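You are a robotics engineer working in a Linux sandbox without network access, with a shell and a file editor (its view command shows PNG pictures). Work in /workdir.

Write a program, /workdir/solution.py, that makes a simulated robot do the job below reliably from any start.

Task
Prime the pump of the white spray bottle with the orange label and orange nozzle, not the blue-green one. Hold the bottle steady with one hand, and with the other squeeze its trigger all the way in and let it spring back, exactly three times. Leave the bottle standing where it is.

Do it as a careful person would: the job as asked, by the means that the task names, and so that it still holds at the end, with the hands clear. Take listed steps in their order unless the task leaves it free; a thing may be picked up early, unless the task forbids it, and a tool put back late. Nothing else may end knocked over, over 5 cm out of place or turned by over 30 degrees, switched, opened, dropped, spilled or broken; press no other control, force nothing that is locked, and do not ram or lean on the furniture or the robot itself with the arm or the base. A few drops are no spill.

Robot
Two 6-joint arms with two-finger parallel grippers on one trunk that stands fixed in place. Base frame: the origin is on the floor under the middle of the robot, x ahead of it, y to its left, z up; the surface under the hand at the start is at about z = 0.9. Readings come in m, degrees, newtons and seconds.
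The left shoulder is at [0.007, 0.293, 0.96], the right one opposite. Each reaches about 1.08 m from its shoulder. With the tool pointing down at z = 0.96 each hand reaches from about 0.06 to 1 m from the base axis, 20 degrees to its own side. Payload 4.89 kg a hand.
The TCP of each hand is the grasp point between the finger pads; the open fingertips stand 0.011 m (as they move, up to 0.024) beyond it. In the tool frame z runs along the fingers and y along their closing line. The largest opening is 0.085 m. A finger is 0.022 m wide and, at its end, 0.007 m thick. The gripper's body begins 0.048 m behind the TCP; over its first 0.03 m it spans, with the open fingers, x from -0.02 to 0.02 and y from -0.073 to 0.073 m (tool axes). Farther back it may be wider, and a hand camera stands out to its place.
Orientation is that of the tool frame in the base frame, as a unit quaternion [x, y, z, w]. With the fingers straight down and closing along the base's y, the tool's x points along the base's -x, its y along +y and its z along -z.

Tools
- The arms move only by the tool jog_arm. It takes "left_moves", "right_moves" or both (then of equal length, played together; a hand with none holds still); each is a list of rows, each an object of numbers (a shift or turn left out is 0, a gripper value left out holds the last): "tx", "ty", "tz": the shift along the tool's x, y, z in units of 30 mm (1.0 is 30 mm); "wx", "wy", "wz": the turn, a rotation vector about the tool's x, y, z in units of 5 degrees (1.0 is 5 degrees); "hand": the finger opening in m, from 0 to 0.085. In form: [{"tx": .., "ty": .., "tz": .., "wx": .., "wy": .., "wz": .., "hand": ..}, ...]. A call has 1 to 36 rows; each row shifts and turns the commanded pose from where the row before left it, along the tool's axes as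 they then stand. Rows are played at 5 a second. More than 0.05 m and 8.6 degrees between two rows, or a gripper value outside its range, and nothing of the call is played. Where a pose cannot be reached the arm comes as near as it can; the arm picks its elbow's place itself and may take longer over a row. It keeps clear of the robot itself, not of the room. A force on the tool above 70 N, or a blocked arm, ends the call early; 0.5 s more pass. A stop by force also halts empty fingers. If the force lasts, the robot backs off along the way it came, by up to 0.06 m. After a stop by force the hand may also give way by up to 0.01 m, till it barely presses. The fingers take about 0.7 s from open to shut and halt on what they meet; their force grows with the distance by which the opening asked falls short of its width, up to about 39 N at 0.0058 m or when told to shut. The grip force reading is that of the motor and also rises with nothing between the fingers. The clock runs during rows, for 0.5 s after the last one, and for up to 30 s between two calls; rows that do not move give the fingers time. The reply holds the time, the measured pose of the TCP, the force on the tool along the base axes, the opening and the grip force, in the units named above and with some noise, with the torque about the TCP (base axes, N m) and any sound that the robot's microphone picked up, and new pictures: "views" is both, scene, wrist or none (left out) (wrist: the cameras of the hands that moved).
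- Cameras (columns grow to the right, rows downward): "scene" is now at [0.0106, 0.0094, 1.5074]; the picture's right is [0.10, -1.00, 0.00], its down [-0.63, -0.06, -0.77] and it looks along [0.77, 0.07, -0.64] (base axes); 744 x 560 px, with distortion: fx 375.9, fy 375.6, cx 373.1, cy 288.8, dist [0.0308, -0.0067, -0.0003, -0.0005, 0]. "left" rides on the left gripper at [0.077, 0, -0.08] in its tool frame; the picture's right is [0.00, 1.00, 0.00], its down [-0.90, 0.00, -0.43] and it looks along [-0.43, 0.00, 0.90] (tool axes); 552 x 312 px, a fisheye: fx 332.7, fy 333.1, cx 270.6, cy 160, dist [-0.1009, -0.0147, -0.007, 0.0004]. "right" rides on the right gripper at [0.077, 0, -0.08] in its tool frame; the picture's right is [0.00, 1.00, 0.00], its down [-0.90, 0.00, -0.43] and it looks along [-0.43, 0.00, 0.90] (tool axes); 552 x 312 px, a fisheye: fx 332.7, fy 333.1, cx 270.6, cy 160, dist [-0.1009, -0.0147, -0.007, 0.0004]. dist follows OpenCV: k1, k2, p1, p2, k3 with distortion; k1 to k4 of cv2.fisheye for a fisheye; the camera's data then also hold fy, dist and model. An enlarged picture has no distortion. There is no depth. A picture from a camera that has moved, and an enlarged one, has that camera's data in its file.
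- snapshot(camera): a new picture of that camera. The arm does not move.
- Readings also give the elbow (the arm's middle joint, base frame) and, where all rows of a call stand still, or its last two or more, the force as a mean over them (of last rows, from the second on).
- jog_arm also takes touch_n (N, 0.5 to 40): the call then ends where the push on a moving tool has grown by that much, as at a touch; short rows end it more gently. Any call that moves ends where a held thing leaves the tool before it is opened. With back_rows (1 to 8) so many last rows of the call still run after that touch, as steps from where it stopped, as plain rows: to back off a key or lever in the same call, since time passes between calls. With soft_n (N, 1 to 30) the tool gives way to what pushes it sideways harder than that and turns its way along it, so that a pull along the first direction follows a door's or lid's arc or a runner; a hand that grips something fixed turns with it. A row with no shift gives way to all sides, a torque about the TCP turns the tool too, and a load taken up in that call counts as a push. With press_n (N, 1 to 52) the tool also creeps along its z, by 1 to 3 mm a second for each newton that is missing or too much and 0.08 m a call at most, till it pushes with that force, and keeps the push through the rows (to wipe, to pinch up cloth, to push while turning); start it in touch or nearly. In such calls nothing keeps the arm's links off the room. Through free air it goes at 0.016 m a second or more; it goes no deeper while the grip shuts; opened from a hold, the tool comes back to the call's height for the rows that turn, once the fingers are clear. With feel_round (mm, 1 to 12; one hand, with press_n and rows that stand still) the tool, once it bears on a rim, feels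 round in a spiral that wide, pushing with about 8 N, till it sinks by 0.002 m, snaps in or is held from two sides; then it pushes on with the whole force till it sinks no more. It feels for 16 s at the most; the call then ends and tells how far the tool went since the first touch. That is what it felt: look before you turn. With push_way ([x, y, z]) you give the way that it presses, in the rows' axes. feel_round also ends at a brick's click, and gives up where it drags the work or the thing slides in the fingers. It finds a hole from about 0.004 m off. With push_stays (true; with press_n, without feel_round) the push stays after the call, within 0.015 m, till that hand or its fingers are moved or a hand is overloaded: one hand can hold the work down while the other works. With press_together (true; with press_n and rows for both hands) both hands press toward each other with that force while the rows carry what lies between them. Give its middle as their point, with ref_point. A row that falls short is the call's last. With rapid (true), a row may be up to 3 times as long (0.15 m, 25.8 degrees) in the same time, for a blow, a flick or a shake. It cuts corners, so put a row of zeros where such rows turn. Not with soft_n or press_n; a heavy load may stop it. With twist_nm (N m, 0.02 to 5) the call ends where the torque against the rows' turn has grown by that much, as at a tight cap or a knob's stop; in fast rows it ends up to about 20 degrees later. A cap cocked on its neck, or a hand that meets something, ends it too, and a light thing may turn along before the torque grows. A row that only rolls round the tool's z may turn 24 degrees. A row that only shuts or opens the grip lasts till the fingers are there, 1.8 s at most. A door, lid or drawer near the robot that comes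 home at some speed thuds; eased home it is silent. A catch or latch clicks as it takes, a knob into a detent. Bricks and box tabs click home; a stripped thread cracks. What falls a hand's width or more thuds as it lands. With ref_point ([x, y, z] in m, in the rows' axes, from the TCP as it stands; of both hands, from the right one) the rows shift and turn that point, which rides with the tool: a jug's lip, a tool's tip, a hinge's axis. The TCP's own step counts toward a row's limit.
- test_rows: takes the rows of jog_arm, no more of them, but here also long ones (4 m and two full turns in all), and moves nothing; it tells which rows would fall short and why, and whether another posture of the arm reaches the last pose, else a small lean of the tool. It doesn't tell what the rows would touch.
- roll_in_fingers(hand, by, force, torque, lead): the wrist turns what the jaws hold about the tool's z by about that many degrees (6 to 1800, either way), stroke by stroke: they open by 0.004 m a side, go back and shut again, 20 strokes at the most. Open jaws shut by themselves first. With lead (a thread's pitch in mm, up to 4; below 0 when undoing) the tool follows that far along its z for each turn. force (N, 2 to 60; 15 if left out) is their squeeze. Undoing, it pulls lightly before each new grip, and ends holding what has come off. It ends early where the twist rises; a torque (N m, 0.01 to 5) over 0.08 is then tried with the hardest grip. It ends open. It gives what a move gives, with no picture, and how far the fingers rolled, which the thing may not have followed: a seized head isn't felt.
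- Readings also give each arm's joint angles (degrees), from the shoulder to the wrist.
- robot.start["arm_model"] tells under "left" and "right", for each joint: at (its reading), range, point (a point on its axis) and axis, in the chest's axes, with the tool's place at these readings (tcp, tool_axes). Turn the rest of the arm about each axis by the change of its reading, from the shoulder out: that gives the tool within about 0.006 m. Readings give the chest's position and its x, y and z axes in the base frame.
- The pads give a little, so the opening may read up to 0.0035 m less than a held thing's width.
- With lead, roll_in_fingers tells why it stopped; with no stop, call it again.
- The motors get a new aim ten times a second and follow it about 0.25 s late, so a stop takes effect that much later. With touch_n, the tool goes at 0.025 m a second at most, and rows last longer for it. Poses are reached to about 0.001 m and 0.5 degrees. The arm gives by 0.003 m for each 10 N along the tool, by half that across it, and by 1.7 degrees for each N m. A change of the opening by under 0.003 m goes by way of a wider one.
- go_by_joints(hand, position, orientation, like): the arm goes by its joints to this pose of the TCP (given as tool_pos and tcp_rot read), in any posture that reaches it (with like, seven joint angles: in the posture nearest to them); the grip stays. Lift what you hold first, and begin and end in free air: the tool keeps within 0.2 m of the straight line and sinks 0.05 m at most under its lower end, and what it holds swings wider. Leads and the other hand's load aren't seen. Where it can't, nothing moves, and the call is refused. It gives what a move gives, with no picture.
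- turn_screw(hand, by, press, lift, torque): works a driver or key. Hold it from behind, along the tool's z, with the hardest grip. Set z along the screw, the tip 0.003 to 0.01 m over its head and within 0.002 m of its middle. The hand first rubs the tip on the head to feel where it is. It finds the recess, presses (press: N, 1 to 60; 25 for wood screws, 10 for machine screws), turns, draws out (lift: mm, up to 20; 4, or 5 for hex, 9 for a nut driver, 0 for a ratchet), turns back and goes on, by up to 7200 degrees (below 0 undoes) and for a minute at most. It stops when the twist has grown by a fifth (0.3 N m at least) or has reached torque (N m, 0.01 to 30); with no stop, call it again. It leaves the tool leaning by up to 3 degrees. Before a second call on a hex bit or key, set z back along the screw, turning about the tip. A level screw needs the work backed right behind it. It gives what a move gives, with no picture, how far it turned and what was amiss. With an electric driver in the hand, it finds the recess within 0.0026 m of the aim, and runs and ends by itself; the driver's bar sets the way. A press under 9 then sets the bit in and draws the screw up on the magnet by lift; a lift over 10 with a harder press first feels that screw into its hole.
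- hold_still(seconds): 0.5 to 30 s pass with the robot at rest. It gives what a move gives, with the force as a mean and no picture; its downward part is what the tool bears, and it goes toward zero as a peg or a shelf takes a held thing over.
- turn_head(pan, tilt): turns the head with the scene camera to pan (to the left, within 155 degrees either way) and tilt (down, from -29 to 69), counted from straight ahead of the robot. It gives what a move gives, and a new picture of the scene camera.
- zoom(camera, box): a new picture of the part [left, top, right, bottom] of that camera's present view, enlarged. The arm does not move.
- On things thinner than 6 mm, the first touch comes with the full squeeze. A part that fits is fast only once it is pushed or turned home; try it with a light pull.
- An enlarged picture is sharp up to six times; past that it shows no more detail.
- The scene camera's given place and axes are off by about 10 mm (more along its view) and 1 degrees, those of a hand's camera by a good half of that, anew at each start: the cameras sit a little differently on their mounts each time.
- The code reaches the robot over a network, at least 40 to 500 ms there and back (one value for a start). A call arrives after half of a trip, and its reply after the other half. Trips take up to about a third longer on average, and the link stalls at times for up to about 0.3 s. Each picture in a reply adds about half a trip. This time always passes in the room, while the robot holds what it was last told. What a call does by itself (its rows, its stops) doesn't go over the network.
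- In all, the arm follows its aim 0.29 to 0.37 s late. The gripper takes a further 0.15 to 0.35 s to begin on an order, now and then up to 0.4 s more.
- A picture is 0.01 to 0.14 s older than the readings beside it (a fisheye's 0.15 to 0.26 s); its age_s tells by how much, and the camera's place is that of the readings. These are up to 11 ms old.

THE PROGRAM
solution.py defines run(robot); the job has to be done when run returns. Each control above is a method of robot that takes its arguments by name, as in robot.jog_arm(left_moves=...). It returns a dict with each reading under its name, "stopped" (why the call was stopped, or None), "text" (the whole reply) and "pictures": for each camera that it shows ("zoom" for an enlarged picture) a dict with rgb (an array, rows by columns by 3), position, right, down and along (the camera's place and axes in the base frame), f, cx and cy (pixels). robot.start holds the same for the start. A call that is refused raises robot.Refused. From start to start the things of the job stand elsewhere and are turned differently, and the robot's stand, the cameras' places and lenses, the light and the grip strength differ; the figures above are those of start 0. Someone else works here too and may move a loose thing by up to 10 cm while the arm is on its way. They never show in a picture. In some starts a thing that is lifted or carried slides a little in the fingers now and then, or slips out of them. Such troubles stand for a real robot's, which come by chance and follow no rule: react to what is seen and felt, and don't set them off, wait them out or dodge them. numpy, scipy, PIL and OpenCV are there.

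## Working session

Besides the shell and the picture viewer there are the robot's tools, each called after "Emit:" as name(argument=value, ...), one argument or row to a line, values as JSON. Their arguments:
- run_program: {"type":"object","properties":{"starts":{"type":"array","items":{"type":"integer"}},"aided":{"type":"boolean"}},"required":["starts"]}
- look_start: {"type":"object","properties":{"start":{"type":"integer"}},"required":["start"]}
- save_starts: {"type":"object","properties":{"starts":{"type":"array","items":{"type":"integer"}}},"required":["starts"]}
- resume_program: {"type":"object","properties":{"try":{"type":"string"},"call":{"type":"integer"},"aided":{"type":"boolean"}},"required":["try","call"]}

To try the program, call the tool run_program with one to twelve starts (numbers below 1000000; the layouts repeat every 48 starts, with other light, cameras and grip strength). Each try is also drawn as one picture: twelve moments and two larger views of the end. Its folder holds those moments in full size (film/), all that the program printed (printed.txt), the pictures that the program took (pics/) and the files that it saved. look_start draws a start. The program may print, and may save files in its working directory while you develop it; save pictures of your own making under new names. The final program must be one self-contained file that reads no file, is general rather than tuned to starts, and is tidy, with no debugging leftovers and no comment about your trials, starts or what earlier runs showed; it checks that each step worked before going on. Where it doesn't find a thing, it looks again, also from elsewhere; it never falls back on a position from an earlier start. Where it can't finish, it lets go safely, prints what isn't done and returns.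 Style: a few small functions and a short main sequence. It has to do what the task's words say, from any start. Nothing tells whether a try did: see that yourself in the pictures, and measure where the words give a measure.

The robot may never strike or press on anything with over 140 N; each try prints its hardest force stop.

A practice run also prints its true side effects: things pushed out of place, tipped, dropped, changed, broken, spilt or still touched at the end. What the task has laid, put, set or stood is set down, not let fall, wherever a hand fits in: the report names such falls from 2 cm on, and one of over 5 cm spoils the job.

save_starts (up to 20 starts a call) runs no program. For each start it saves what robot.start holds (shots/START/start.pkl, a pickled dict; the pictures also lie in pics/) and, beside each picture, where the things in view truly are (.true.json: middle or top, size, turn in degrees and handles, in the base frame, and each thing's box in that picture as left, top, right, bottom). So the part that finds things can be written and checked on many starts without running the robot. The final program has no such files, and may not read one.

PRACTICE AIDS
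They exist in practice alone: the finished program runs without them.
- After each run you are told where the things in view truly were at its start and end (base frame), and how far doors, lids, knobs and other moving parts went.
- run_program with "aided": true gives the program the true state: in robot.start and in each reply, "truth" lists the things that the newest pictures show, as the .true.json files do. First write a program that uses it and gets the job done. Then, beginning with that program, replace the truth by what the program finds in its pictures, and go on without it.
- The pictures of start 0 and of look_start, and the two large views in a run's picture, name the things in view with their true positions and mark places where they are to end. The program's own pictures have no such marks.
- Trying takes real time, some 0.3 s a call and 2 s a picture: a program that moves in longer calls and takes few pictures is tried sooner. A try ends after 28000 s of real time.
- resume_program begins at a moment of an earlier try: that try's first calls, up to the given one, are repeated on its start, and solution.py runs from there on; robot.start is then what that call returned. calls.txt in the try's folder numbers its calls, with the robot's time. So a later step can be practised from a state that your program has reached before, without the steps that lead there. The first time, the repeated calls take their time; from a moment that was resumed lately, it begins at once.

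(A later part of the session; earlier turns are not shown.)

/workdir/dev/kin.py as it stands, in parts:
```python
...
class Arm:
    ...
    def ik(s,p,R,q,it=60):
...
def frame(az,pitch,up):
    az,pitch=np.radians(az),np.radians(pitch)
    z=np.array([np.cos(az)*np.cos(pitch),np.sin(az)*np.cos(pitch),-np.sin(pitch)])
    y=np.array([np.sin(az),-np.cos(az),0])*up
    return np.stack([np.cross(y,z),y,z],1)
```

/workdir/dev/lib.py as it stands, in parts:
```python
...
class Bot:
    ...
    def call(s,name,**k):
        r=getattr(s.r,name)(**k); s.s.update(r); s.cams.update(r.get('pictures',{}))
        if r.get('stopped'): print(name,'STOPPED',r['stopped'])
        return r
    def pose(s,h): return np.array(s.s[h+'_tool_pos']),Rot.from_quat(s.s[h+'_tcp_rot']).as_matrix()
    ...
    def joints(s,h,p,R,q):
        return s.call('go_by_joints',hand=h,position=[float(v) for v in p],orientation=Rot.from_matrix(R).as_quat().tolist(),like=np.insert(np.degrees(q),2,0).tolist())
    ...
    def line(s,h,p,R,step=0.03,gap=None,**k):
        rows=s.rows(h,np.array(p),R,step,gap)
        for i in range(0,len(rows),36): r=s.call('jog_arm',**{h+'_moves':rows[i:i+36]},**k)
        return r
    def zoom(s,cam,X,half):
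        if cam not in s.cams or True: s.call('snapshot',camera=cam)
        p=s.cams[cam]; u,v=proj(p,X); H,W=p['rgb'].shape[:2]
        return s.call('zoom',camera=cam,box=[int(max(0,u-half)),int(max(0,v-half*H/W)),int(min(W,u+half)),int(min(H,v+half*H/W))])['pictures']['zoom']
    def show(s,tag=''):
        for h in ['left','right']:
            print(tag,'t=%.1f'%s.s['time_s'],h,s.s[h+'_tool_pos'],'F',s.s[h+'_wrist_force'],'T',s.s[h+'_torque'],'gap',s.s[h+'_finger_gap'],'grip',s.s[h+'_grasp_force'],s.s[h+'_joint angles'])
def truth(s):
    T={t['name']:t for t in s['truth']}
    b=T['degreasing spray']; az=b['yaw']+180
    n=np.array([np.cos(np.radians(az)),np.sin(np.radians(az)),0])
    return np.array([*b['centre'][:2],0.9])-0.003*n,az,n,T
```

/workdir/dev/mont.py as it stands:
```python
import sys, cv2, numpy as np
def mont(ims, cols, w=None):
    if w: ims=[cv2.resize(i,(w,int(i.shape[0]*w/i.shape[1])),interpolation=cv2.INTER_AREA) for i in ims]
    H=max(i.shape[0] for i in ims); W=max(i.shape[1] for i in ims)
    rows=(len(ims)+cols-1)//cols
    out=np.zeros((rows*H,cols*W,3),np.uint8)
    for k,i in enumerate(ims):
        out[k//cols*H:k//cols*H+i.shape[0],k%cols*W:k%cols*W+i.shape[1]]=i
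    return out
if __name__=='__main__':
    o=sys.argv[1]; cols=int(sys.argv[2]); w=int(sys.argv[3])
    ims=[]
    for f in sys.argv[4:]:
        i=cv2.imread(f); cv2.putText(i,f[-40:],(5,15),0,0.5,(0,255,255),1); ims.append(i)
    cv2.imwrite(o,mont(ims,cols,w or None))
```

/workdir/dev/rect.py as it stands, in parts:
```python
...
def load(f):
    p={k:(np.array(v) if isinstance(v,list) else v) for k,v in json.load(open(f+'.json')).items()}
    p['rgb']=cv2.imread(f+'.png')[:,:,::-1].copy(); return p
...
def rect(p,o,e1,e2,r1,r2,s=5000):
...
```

View /workdir/dev/m1.png

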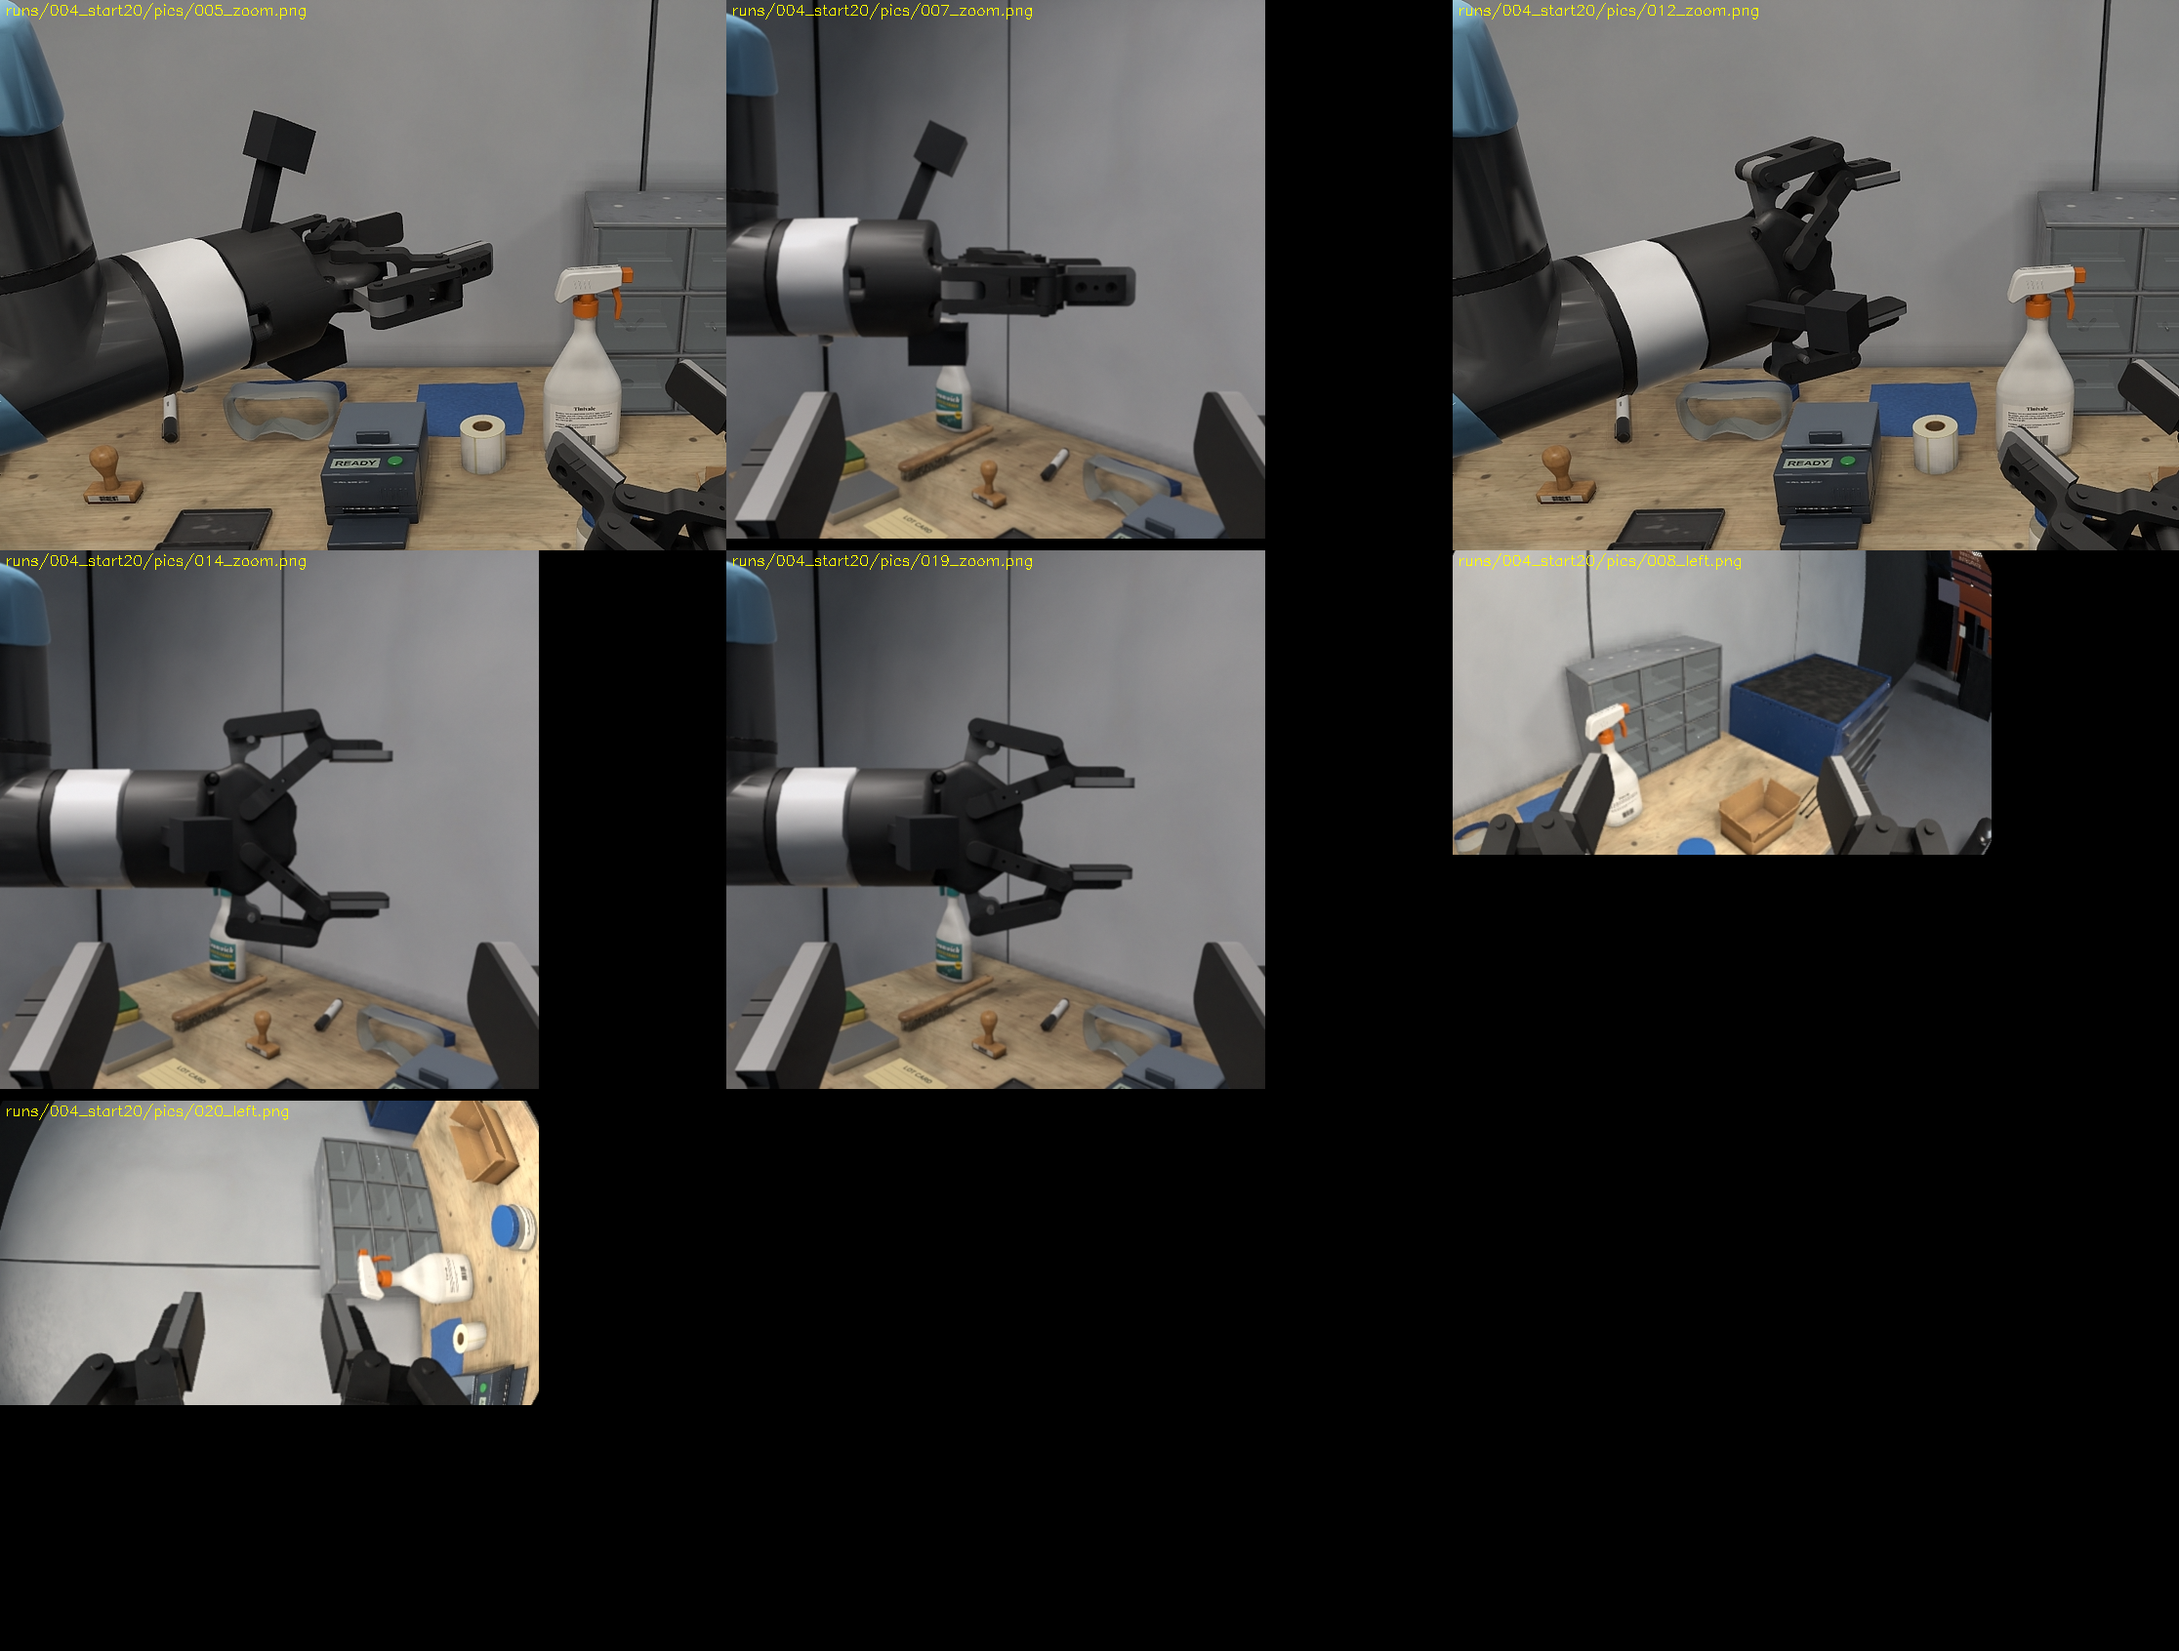

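```bash
cd /workdir; cat > dev/t2.py <<'E'
import sys; sys.path.insert(0,'dev')
from rect import *; from kin import *
pl=np.array([0.55,0.05,1.35]); Rl=frame(-45,0,1)
ims=[rect(load(f'runs/004_start20/pics/{n}_zoom'),pl,Rl[:,2],Rl[:,0],(-.23,.04),(-.09,.11),3500) for n in ['007','014','019']]
from mont import mont
cv2.imwrite('dev/r.png',mont(ims,2))
E
python3 dev/t2.py
```

```text
(no output)
```

View /workdir/dev/r.png

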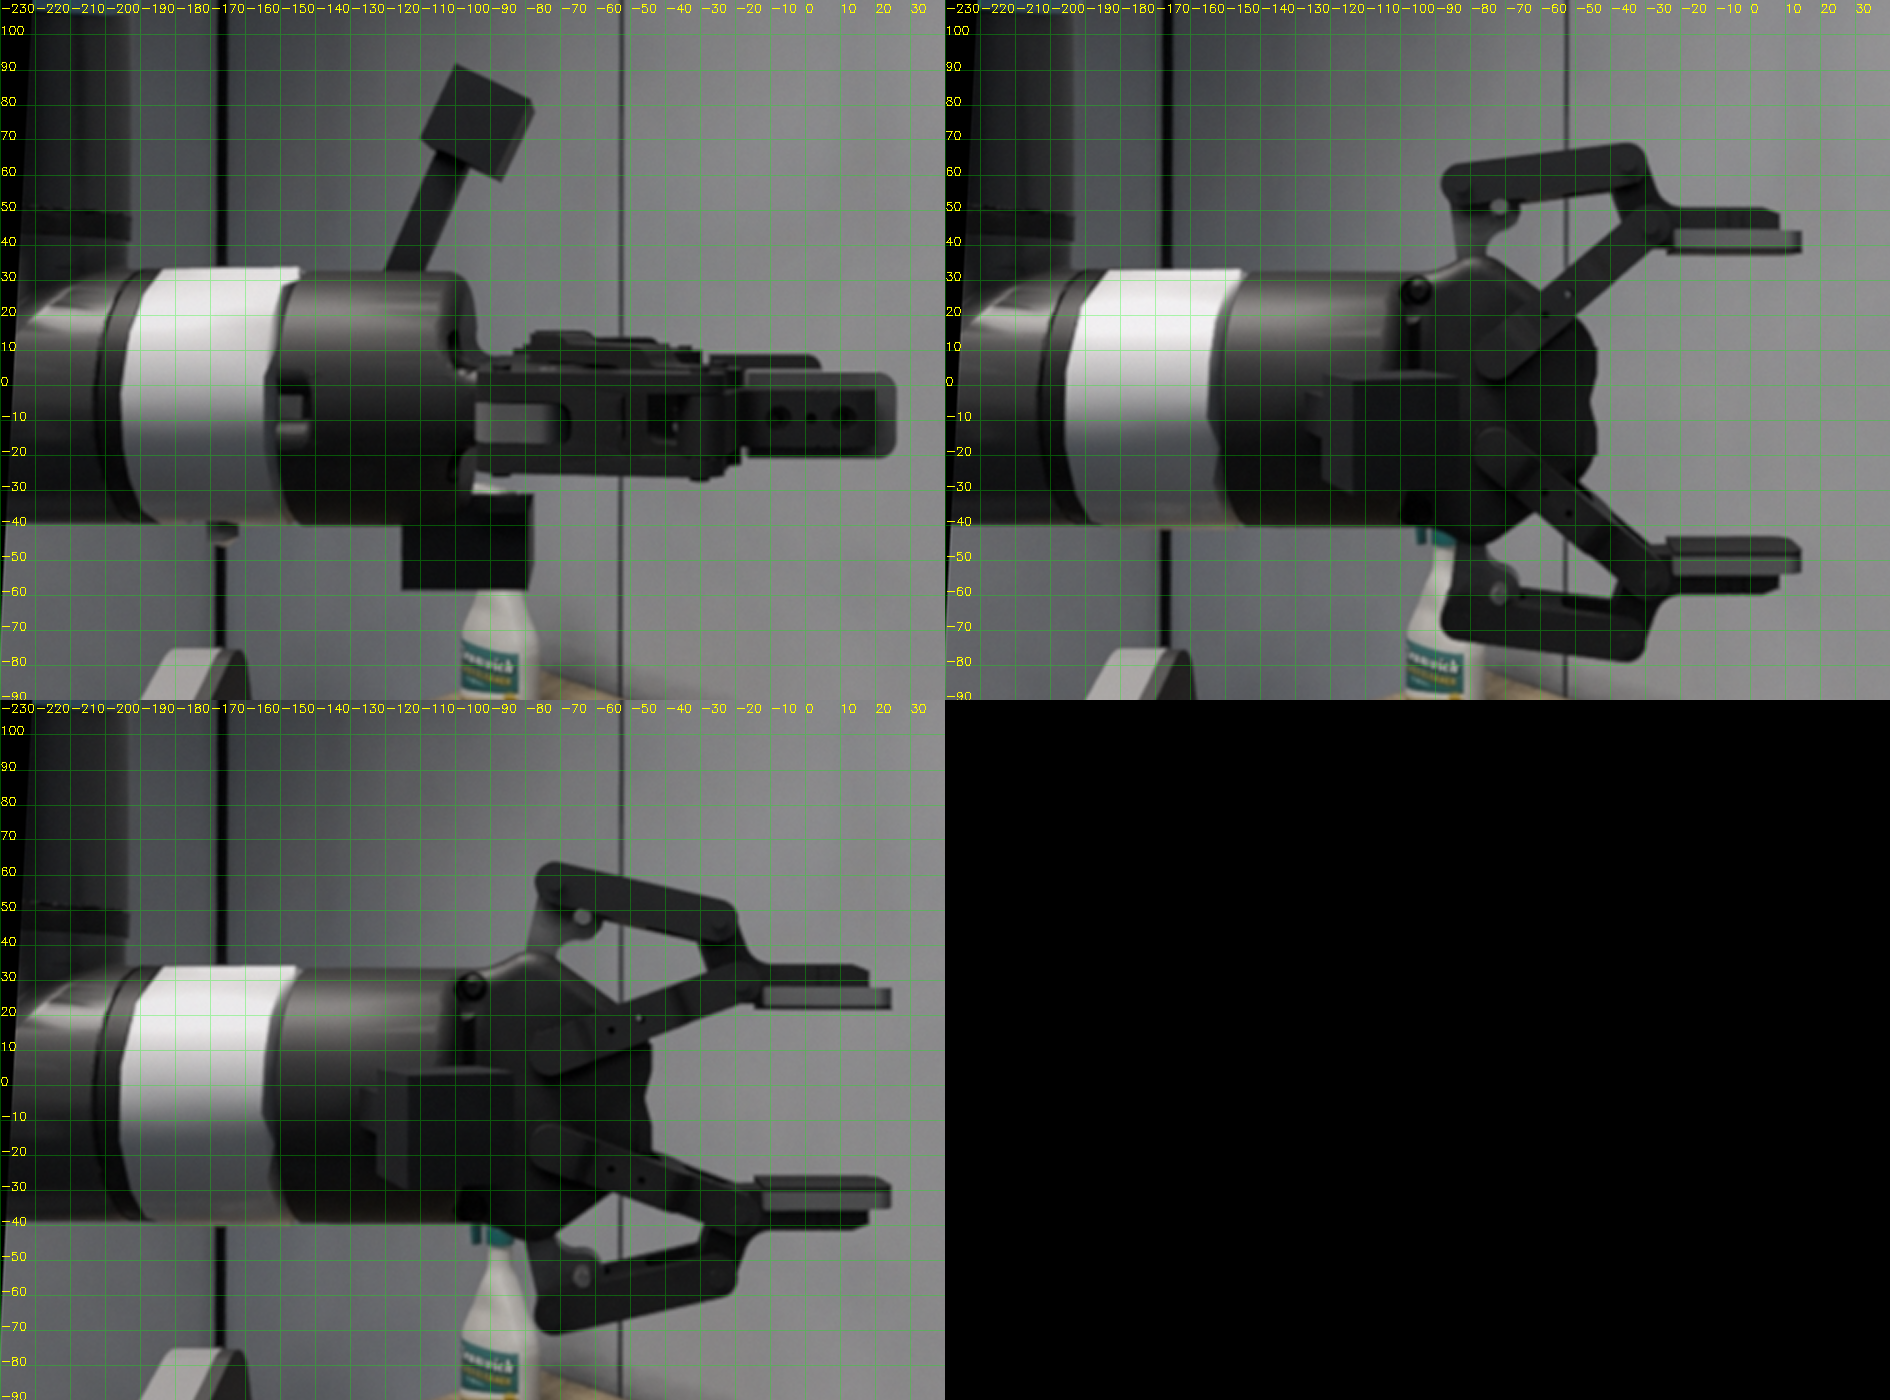

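```bash
cd /workdir; cat > dev/e2.py <<'E'
def run(robot):
    b=Bot(robot); arms={h:Arm(robot.start,h) for h in ['left','right']}
    o,az,n,T=truth(robot.start)
    seedU=np.radians([20,30,80,30,-100,0])
    Z=np.array([0,0,1.])
    H,S='left','right'
    Rh=frame(az+180,5,1); ph=o+0.012*n+0.145*Z
    Rs=frame(az-90,10,1); ps=o+0.013*n+0.21*Z-0.005*Rs[:,2]
    for h,p,R in [(H,ph,Rh),(S,ps,Rs)]:
        q,e=arms[h].ik(p,R[None],seedU); print(np.degrees(q),e)
        pp=p-0.15*R[:,2]+0.08*Z
        q,e=arms[h].ik(pp,R[None],q); print(np.degrees(q),e)
        b.joints(h,pp,R,q[0])
    b.line(H,ph-0.15*Rh[:,2],Rh); b.line(S,ps-0.15*Rs[:,2],Rs)
    b.zoom(H,o+0.15*Z,276); b.zoom(S,o+0.15*Z,276)
    b.line(H,ph,Rh,touch_n=4); b.show('in')
    b.zoom('scene',o+0.15*Z,90)
    r=b.call('jog_arm',**{H+'_moves':[{'hand':0.0}]+[{}]*3}); b.show('closed'); print(r['truth'][:2])
    b.zoom('scene',o+0.15*Z,90)
    r=b.call('test_rows',**{S+'_moves':[{'tz':0.1*10}]*4+[{'tz':0.1}]*20}); print(r['text'])
    r=b.line(S,ps,Rs,touch_n=4); b.show('in2'); print(ps,r['text'])
    b.zoom('scene',o+0.2*Z,70); b.zoom(S,o+0.2*Z,276); b.zoom(H,o+0.2*Z,276)
E
cat dev/kin.py dev/lib.py dev/e2.py > solution.py
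```

```text
(no output)
```

Emit:
run_program(
  starts=[6],
  aided=true,
)

```text
start 6: the program ran to its end; ended at 29 s after 22 calls; force stops 0; side effects: degreaser is still touched; picture: runs/005_start6/film.png
truly, at the start (base frame, m): degreasing spray middle [0.851, -0.023, 1.035], turned -58.0 degrees; degreasing spray trigger middle [0.831, 0.008, 1.125], turned to -0.0 degrees (shut 0.0, open 20.0); jar lid middle [0.805, -0.16, 0.979], turned -90.0 degrees; ink pad middle [0.835, 0.3, 0.908], turned -90.0 degrees; sample jar middle [0.805, -0.16, 0.941], turned -90.0 degrees; print button middle [0.853, 0.09, 0.976], slid to -0.0 (shut 0.0, open 0.002); cardboard box middle [0.805, -0.335, 0.944], turned -95.0 degrees; label printer middle [0.885, 0.12, 0.937], turned -90.0 degrees; lot card middle [0.785, 0.48, 0.9], turned -88.0 degrees
truly, at the end (base frame, m): degreasing spray middle [0.852, -0.023, 1.035], turned -57.0 degrees; degreasing spray trigger middle [0.832, 0.008, 1.125], turned to -0.0 degrees (shut 0.0, open 20.0); jar lid middle [0.805, -0.16, 0.979], turned -90.0 degrees; label roll middle [0.965, -0.01, 0.929], turned 180.0 degrees; printer lid middle [0.933, 0.12, 0.98], turned to -0.0 degrees (shut 0.0, open 105.0); label printer middle [0.885, 0.12, 0.937], turned -90.0 degrees; sample jar middle [0.805, -0.16, 0.941], turned -90.0 degrees; right workbench drawer middle [0.853, -0.179, 0.778], slid to 0.0 (shut 0.0, open 0.415); cardboard box middle [0.805, -0.335, 0.944], turned -95.0 degrees; ink pad middle [0.835, 0.3, 0.908], turned -90.0 degrees; shop rag middle [1.163, 0.016, 0.9]; safety goggles middle [1.145, 0.28, 0.937], turned -90.0 degrees; middle left fixings cabinet drawer middle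 [1.21, -0.231, 1.035], slid to 0.0 (shut 0.0, open 0.125); wing nut middle [1.211, -0.231, 1.018], turned -90.0 degrees; top left fixings cabinet drawer middle [1.21, -0.231, 1.132], slid to 0.0 (shut 0.0, open 0.125); bottom left fixings cabinet drawer middle [1.21, -0.231, 0.938], slid to 0.0 (shut 0.0, open 0.125)
truly, parts that move: degreasing spray trigger turns from 0 (shut) to 20 (open) degrees: -0 at the start, -0 to -0 on the way, -0 at the end; print button slides from 0 (shut) to 2 (open) mm: -0 at the start, -0 to -0 on the way, -0 at the end; printer lid turns from 0 (shut) to 105 (open) degrees: -0 at the start, -0 to -0 on the way, -0 at the end; right workbench drawer slides from 0 (shut) to 415 (open) mm: 0 at the start, 0 to 0 on the way, 0 at the end; middle left fixings cabinet drawer slides from 0 (shut) to 125 (open) mm: 0 at the start, 0 to 0 on the way, 0 at the end; top left fixings cabinet drawer slides from 0 (shut) to 125 (open) mm: 0 at the start, 0 to 0 on the way, 0 at the end; bottom left fixings cabinet drawer slides from 0 (shut) to 125 (open) mm: 0 at the start, 0 to 0 on the way, 0 at the end
[[  8.2219  47.6773  54.2234   4.1996 -40.4957  -5.8793]] [0.]
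[[ -3.0035  28.9231  72.0027   0.7137 -29.404   -8.9285]] [0.]
[[ 13.5143  37.2189  59.6754  -3.6341 -71.7756  -3.3276]] [0.]
[[  7.9492  14.2119  77.9368  -8.7769 -66.3076  -4.4369]] [0.]
in t=17.7 left [0.8481, -0.0164, 1.0448] F [0.5, -0.2, 0.5] T [0.04, 0.02, -0.06] gap 0.085 grip 0.0 [8.4, 47.8, 0.0, 54.1, 4.7, -40.9, -5.7]
in t=17.7 right [0.7153, -0.0955, 1.1375] F [0.3, -0.7, -0.4] T [-0.01, -0.01, -0.03] gap 0.0855 grip 0.0 [7.9, 15.6, 0.0, 87.9, 2.5, -66.2, -4.4]
closed t=20.5 left [0.8479, -0.0165, 1.0449] F [-1.1, -0.2, -0.3] T [-0.01, 0.01, -0.02] gap 0.0461 grip 28.3 [8.4, 47.9, 0.0, 54.1, 4.7, -40.8, -5.7]
closed t=20.5 right [0.7154, -0.0955, 1.1375] F [-0.1, -0.7, 1.6] T [-0.01, 0.03, 0.01] gap 0.0855 grip 0.0 [7.9, 15.6, 0.0, 87.9, 2.5, -66.2, -4.3]
[{'name': 'degreasing spray', 'centre': [0.852, -0.023, 1.035], 'size': [0.111, 0.058, 0.27], 'yaw': -57.0, 'tilt': 0, 'foot_top_z': [0.9, 1.17]}, {'name': 'degreasing spray trigger', 'centre': [0.832, 0.008, 1.125], 'handles': [[0.829, 0.014, 1.12]], 'moves': 'turns', 'axis': [-0.84, -0.54, 0.01], 'pivot': [0.835, 0.005, 1.148], 'now': -0.0, 'shut_open': [0.0, 20.0]}]
every row is in reach
in2 t=27.8 left [0.848, -0.0165, 1.0449] F [-0.7, -1.5, 0.2] T [-0.02, -0.04, -0.03] gap 0.0461 grip 28.3 [8.4, 47.9, 0.0, 54.1, 4.7, -40.8, -5.7]
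in2 t=27.8 right [0.8417, -0.0177, 1.11] F [0.5, -0.8, -0.6] T [-0.03, -0.02, -0.04] gap 0.0855 grip 0.1 [13.4, 37.2, 0.0, 60.0, -3.1, -71.7, -3.5]
[ 0.8415 -0.0171  1.1109] time_s: 27.8
left_tool_pos: [0.848, -0.0165, 1.0449]
left_tcp_rot: [0.643, -0.356, 0.594, 0.327]
left_wrist_force: [-0.7, -1.5, 0.2]
left_torque: [-0.02, -0.04, -0.03]
left_finger_gap: 0.0461
left_grasp_force: 28.3
left_joint angles: [8.4, 47.9, 0.0, 54.1, 4.7, -40.8, -5.7]
left_elbow: [0.3711, 0.3642, 1.2441]
right_tool_pos: [0.8417, -0.0177, 1.11]
right_tcp_rot: [0.735, 0.212, 0.62, -0.176]
right_wrist_force: [0.5, -0.8, -0.6]
right_torque: [-0.03, -0.02, -0.04]
right_finger_gap: 0.0855
right_grasp_force: 0.1
right_joint angles: [13.4, 37.2, 0.0, 60.0, -3.1, -71.7, -3.5]
right_elbow: [0.3048, -0.3557, 1.3023]
right joints allow a turn about the tool's z of: [170.0, -170.0]
chest position: [0.0002, -0.0001, 0.9599]
chest axes: [[1.0, 0.0, 0.0], [0.0, 1.0, 0.0], [0.0, 0.0, 1.0]]
head pan, tilt: [-17.3, 29.9]
```

```bash
cd /workdir; python3 dev/mont.py dev/m1.png 3 660 runs/005_start6/pics/*zoom.png; cat runs/005_start6/calls.txt
```

```text
1 3.3 s go_by_joints
2 7.3 s go_by_joints
3 8.7 s jog_arm
4 10.0 s jog_arm
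5 10.2 s snapshot
6 10.4 s zoom
7 10.6 s snapshot
8 10.8 s zoom
9 17.7 s jog_arm
10 17.8 s snapshot
11 18.0 s zoom
12 20.5 s jog_arm
13 20.6 s snapshot
14 20.8 s zoom
15 21.0 s test_rows
16 27.8 s jog_arm
17 27.9 s snapshot
18 28.1 s zoom
19 28.3 s snapshot
20 28.5 s zoom
21 28.7 s snapshot
22 29.0 s zoom
```

View /workdir/dev/m1.png

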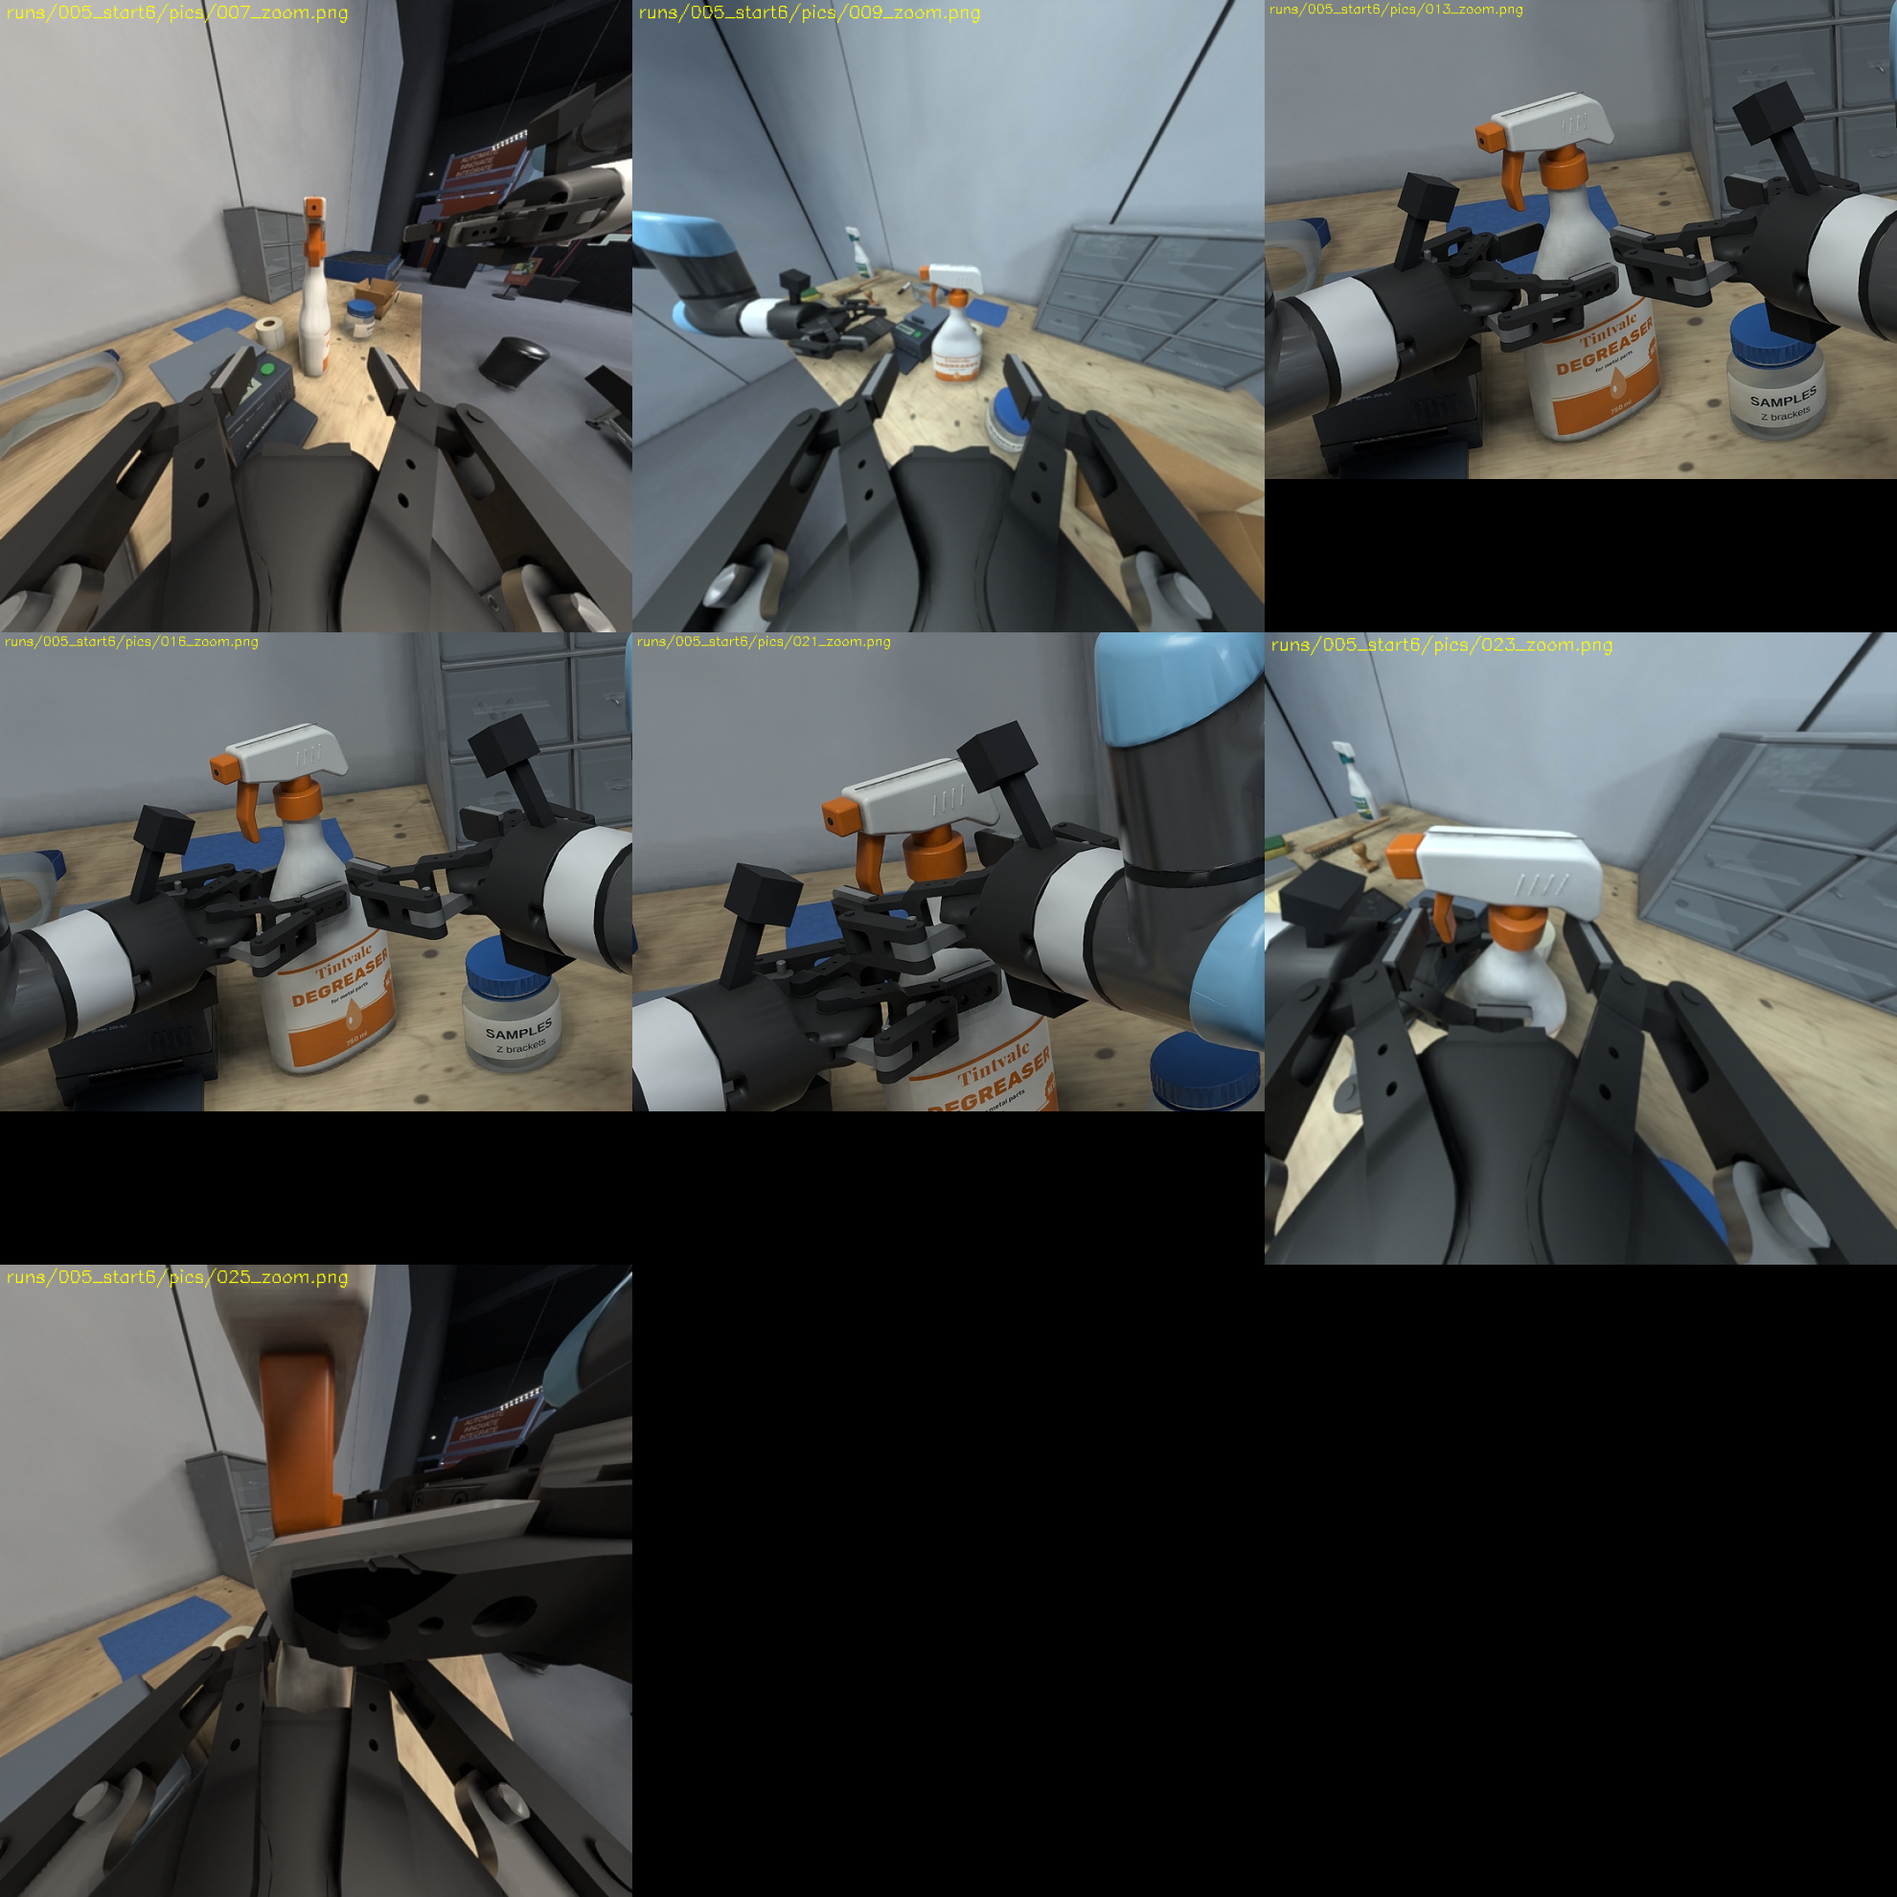

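```bash
cd /workdir; cat > dev/e3.py <<'E'
def run(robot):
    b=Bot(robot)
    H,S='left','right'
    def rep(tag):
        o,az,n,T=truth(b.s); R=b.pose(S)[1]
        t=T['degreasing spray']
        print(tag,'t=%.1f'%b.s['time_s'],'trig',T['degreasing spray trigger']['now'],t['centre'],t['yaw'],t['tilt'],'gap',b.s[S+'_finger_gap'],'grip',b.s[S+'_grasp_force'],'Fs',np.round(R.T@b.s[S+'_wrist_force'],1),'Fh',np.round(R.T@b.s[H+'_wrist_force'],1),'pos',np.round(R.T@(b.pose(S)[0]-p0)*1000,1),'hgap',b.s[H+'_finger_gap'],b.s[H+'_grasp_force'],[l for l in b.s['text'].split('\n') if 'sound' in l.lower() or 'hear' in l.lower()])
    p0=b.pose(S)[0]
    b.call('snapshot',camera='right'); rep('start')
    # tool y points to the right of the view: the nozzle is on -y
    for i in range(14):
        b.call('jog_arm',right_moves=[{'ty':0.002/0.03},{},{},{}]); rep('push')
    b.zoom(S,p0,150)
    b.call('jog_arm',right_moves=[{'ty':-0.007/0.03}]*4+[{},{},{}]); rep('back')
    b.call('jog_arm',right_moves=[{'ty':0.002/0.03},{},{},{}]); rep('ctr')
    for g in [0.07,0.066,0.062,0.058,0.054,0.05,0.046,0.042,0.0,0.075]:
        ty=0.002/0.03 if 0.045<g<0.06 else 0
        b.call('jog_arm',right_moves=[{'hand':g,'ty':ty},{},{},{},{},{}]); rep('g%.3f'%g)
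        if g==0: b.zoom(S,p0,150)
E
cat dev/kin.py dev/lib.py dev/e3.py > solution.py
```

```text
(no output)
```

Emit:
resume_program(
  try="005_start6",
  call=16,
  aided=true,
)

```text
start 6: the program ran to its end; ended at 77 s after 31 calls; force stops 0; side effects: degreaser is still touched; degreaser trigger is still touched; picture: runs/006_start6/film.png
truly, at the start (base frame, m): degreasing spray middle [0.851, -0.023, 1.035], turned -58.0 degrees; degreasing spray trigger middle [0.831, 0.008, 1.125], turned to -0.0 degrees (shut 0.0, open 20.0); jar lid middle [0.805, -0.16, 0.979], turned -90.0 degrees; ink pad middle [0.835, 0.3, 0.908], turned -90.0 degrees; sample jar middle [0.805, -0.16, 0.941], turned -90.0 degrees; print button middle [0.853, 0.09, 0.976], slid to -0.0 (shut 0.0, open 0.002); cardboard box middle [0.805, -0.335, 0.944], turned -95.0 degrees; label printer middle [0.885, 0.12, 0.937], turned -90.0 degrees; lot card middle [0.785, 0.48, 0.9], turned -88.0 degrees
truly, at the end (base frame, m): degreasing spray middle [0.852, -0.024, 1.035], turned -57.0 degrees; degreasing spray trigger middle [0.834, 0.006, 1.126], turned to -0.0 degrees (shut 0.0, open 20.0); print button middle [0.853, 0.09, 0.976], slid to -0.0 (shut 0.0, open 0.002); jar lid middle [0.805, -0.16, 0.979], turned -90.0 degrees; label roll middle [0.965, -0.01, 0.929], turned 180.0 degrees; printer lid middle [0.933, 0.12, 0.98], turned to -0.0 degrees (shut 0.0, open 105.0); label printer middle [0.885, 0.12, 0.937], turned -90.0 degrees; sample jar middle [0.805, -0.16, 0.941], turned -90.0 degrees; right workbench drawer middle [0.853, -0.179, 0.778], slid to 0.0 (shut 0.0, open 0.415); cardboard box middle [0.805, -0.335, 0.944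], turned -95.0 degrees; ink pad middle [0.835, 0.3, 0.908], turned -90.0 degrees; shop rag middle [1.163, 0.016, 0.9]; safety goggles middle [1.145, 0.28, 0.937], turned -90.0 degrees; middle left fixings cabinet drawer middle [1.21, -0.231, 1.035], slid to 0.0 (shut 0.0, open 0.125); top left fixings cabinet drawer middle [1.21, -0.231, 1.132], slid to 0.0 (shut 0.0, open 0.125); wing nut middle [1.211, -0.231, 1.018], turned -90.0 degrees
truly, parts that move: degreasing spray trigger turns from 0 (shut) to 20 (open) degrees: -0 at the start, -0 to 20 on the way, -0 at the end; print button slides from 0 (shut) to 2 (open) mm: -0 at the start, -0 to -0 on the way, -0 at the end; printer lid turns from 0 (shut) to 105 (open) degrees: -0 at the start, -0 to -0 on the way, -0 at the end; right workbench drawer slides from 0 (shut) to 415 (open) mm: 0 at the start, 0 to 0 on the way, 0 at the end; middle left fixings cabinet drawer slides from 0 (shut) to 125 (open) mm: 0 at the start, 0 to 0 on the way, 0 at the end; top left fixings cabinet drawer slides from 0 (shut) to 125 (open) mm: 0 at the start, 0 to 0 on the way, 0 at the end; bottom left fixings cabinet drawer slides from 0 (shut) to 125 (open) mm: 0 at the start, 0 to 0 on the way, 0 at the end
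p 0.0463 28.3 []
push t=45.0 trig 9.5 [0.853, -0.026, 1.036] -58.0 1 gap 0.0854 grip 0.7 Fs [ 2.2 -9.4  0. ] Fh [1.9 8.2 0.3] pos [ 0.4 18.7 -0.4] hgap 0.0463 28.7 []
push t=46.5 trig 11.7 [0.854, -0.026, 1.036] -58.0 2 gap 0.0854 grip 0.0 Fs [ 1.7 -8.6 -1.6] Fh [ 2.1 10.5 -0.5] pos [ 0.2 20.4 -0.2] hgap 0.0463 28.7 ['heard: click']
push t=48.1 trig 13.8 [0.854, -0.027, 1.036] -58.0 2 gap 0.0854 grip 1.0 Fs [ 2.6 -9.3 -0.7] Fh [ 1.9 11.9 -1.5] pos [ 0.1 22.2 -0.6] hgap 0.0463 28.5 []
push t=49.7 trig 15.6 [0.854, -0.027, 1.036] -58.0 2 gap 0.0854 grip 0.5 Fs [  2.  -10.1  -0.4] Fh [ 1.6 12.4 -0.6] pos [ 0.4 24.2 -0.4] hgap 0.0463 28.6 []
back t=52.2 trig -0.0 [0.852, -0.023, 1.035] -58.0 0 gap 0.0852 grip 0.0 Fs [-0.8  0.6  0.1] Fh [ 0.3 -0.6 -0.7] pos [0.5 0.9 0.2] hgap 0.0459 28.6 []
ctr t=53.8 trig -0.0 [0.852, -0.023, 1.035] -58.0 0 gap 0.0852 grip 0.1 Fs [ 0.2 -0.6  0.3] Fh [-0.6 -0.1 -0.7] pos [0.5 2.1 0. ] hgap 0.0459 28.8 []
g0.070 t=56.2 trig -0.0 [0.852, -0.023, 1.035] -58.0 0 gap 0.0709 grip 1.2 Fs [ 0.7 -1.6 -1.2] Fh [ 0.4  1.6 -0.5] pos [ 0.8  1.6 -0.2] hgap 0.0459 28.5 []
g0.066 t=58.3 trig -0.0 [0.853, -0.023, 1.035] -58.0 1 gap 0.0668 grip 2.3 Fs [ 0.5 -3.7 -1.6] Fh [1.  2.9 0.7] pos [ 0.9  0.6 -0.8] hgap 0.0459 28.5 []
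g0.062 t=60.7 trig -0.0 [0.853, -0.024, 1.035] -58.0 1 gap 0.0631 grip 3.4 Fs [ 1.1 -5.1 -2.7] Fh [2.1 4.3 1.7] pos [ 0.9 -0.1 -0.8] hgap 0.0459 28.7 []
g0.058 t=62.7 trig 5.2 [0.853, -0.024, 1.035] -58.0 1 gap 0.0603 grip 6.1 Fs [-0.  -4.8 -1.6] Fh [0.8 4.2 2.4] pos [ 0.3  1.6 -0.9] hgap 0.0459 28.5 []
g0.054 t=64.6 trig 12.0 [0.854, -0.024, 1.036] -58.0 1 gap 0.0568 grip 8.2 Fs [ 0.5 -5.  -3.8] Fh [1.9 6.2 2.2] pos [-0.   3.8 -1. ] hgap 0.0459 28.9 ['heard: click']
g0.050 t=66.6 trig 18.7 [0.854, -0.024, 1.036] -58.0 1 gap 0.0536 grip 10.1 Fs [-0.6 -4.9 -4.3] Fh [2.6 7.3 3.8] pos [ 0.2  5.8 -1. ] hgap 0.0459 28.6 []
g0.046 t=69.2 trig 20.0 [0.854, -0.025, 1.036] -57.0 2 gap 0.0527 grip 17.0 Fs [ 0.6 -5.7 -4.5] Fh [3.7 8.5 3.5] pos [ 0.3  7.4 -0.9] hgap 0.0459 28.6 []
g0.042 t=71.2 trig 20.0 [0.854, -0.025, 1.036] -57.0 2 gap 0.0527 grip 28.2 Fs [-0.1 -7.3 -1.1] Fh [2.9 8.5 2.2] pos [ 0.3  7.5 -0.7] hgap 0.0459 28.8 []
g0.000 t=73.1 trig 20.0 [0.854, -0.025, 1.036] -57.0 2 gap 0.0527 grip 28.0 Fs [-1.3 -5.7 -3.2] Fh [4.3 6.7 2.2] pos [ 0.3  7.7 -0.6] hgap 0.0459 28.7 []
g0.075 t=76.9 trig -0.0 [0.852, -0.024, 1.035] -57.0 1 gap 0.0752 grip 0.8 Fs [-0.1 -2.5  1.3] Fh [ 1.7  1.9 -2.6] pos [-0.   5.6 -0.7] hgap 0.0459 28.2 []
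```

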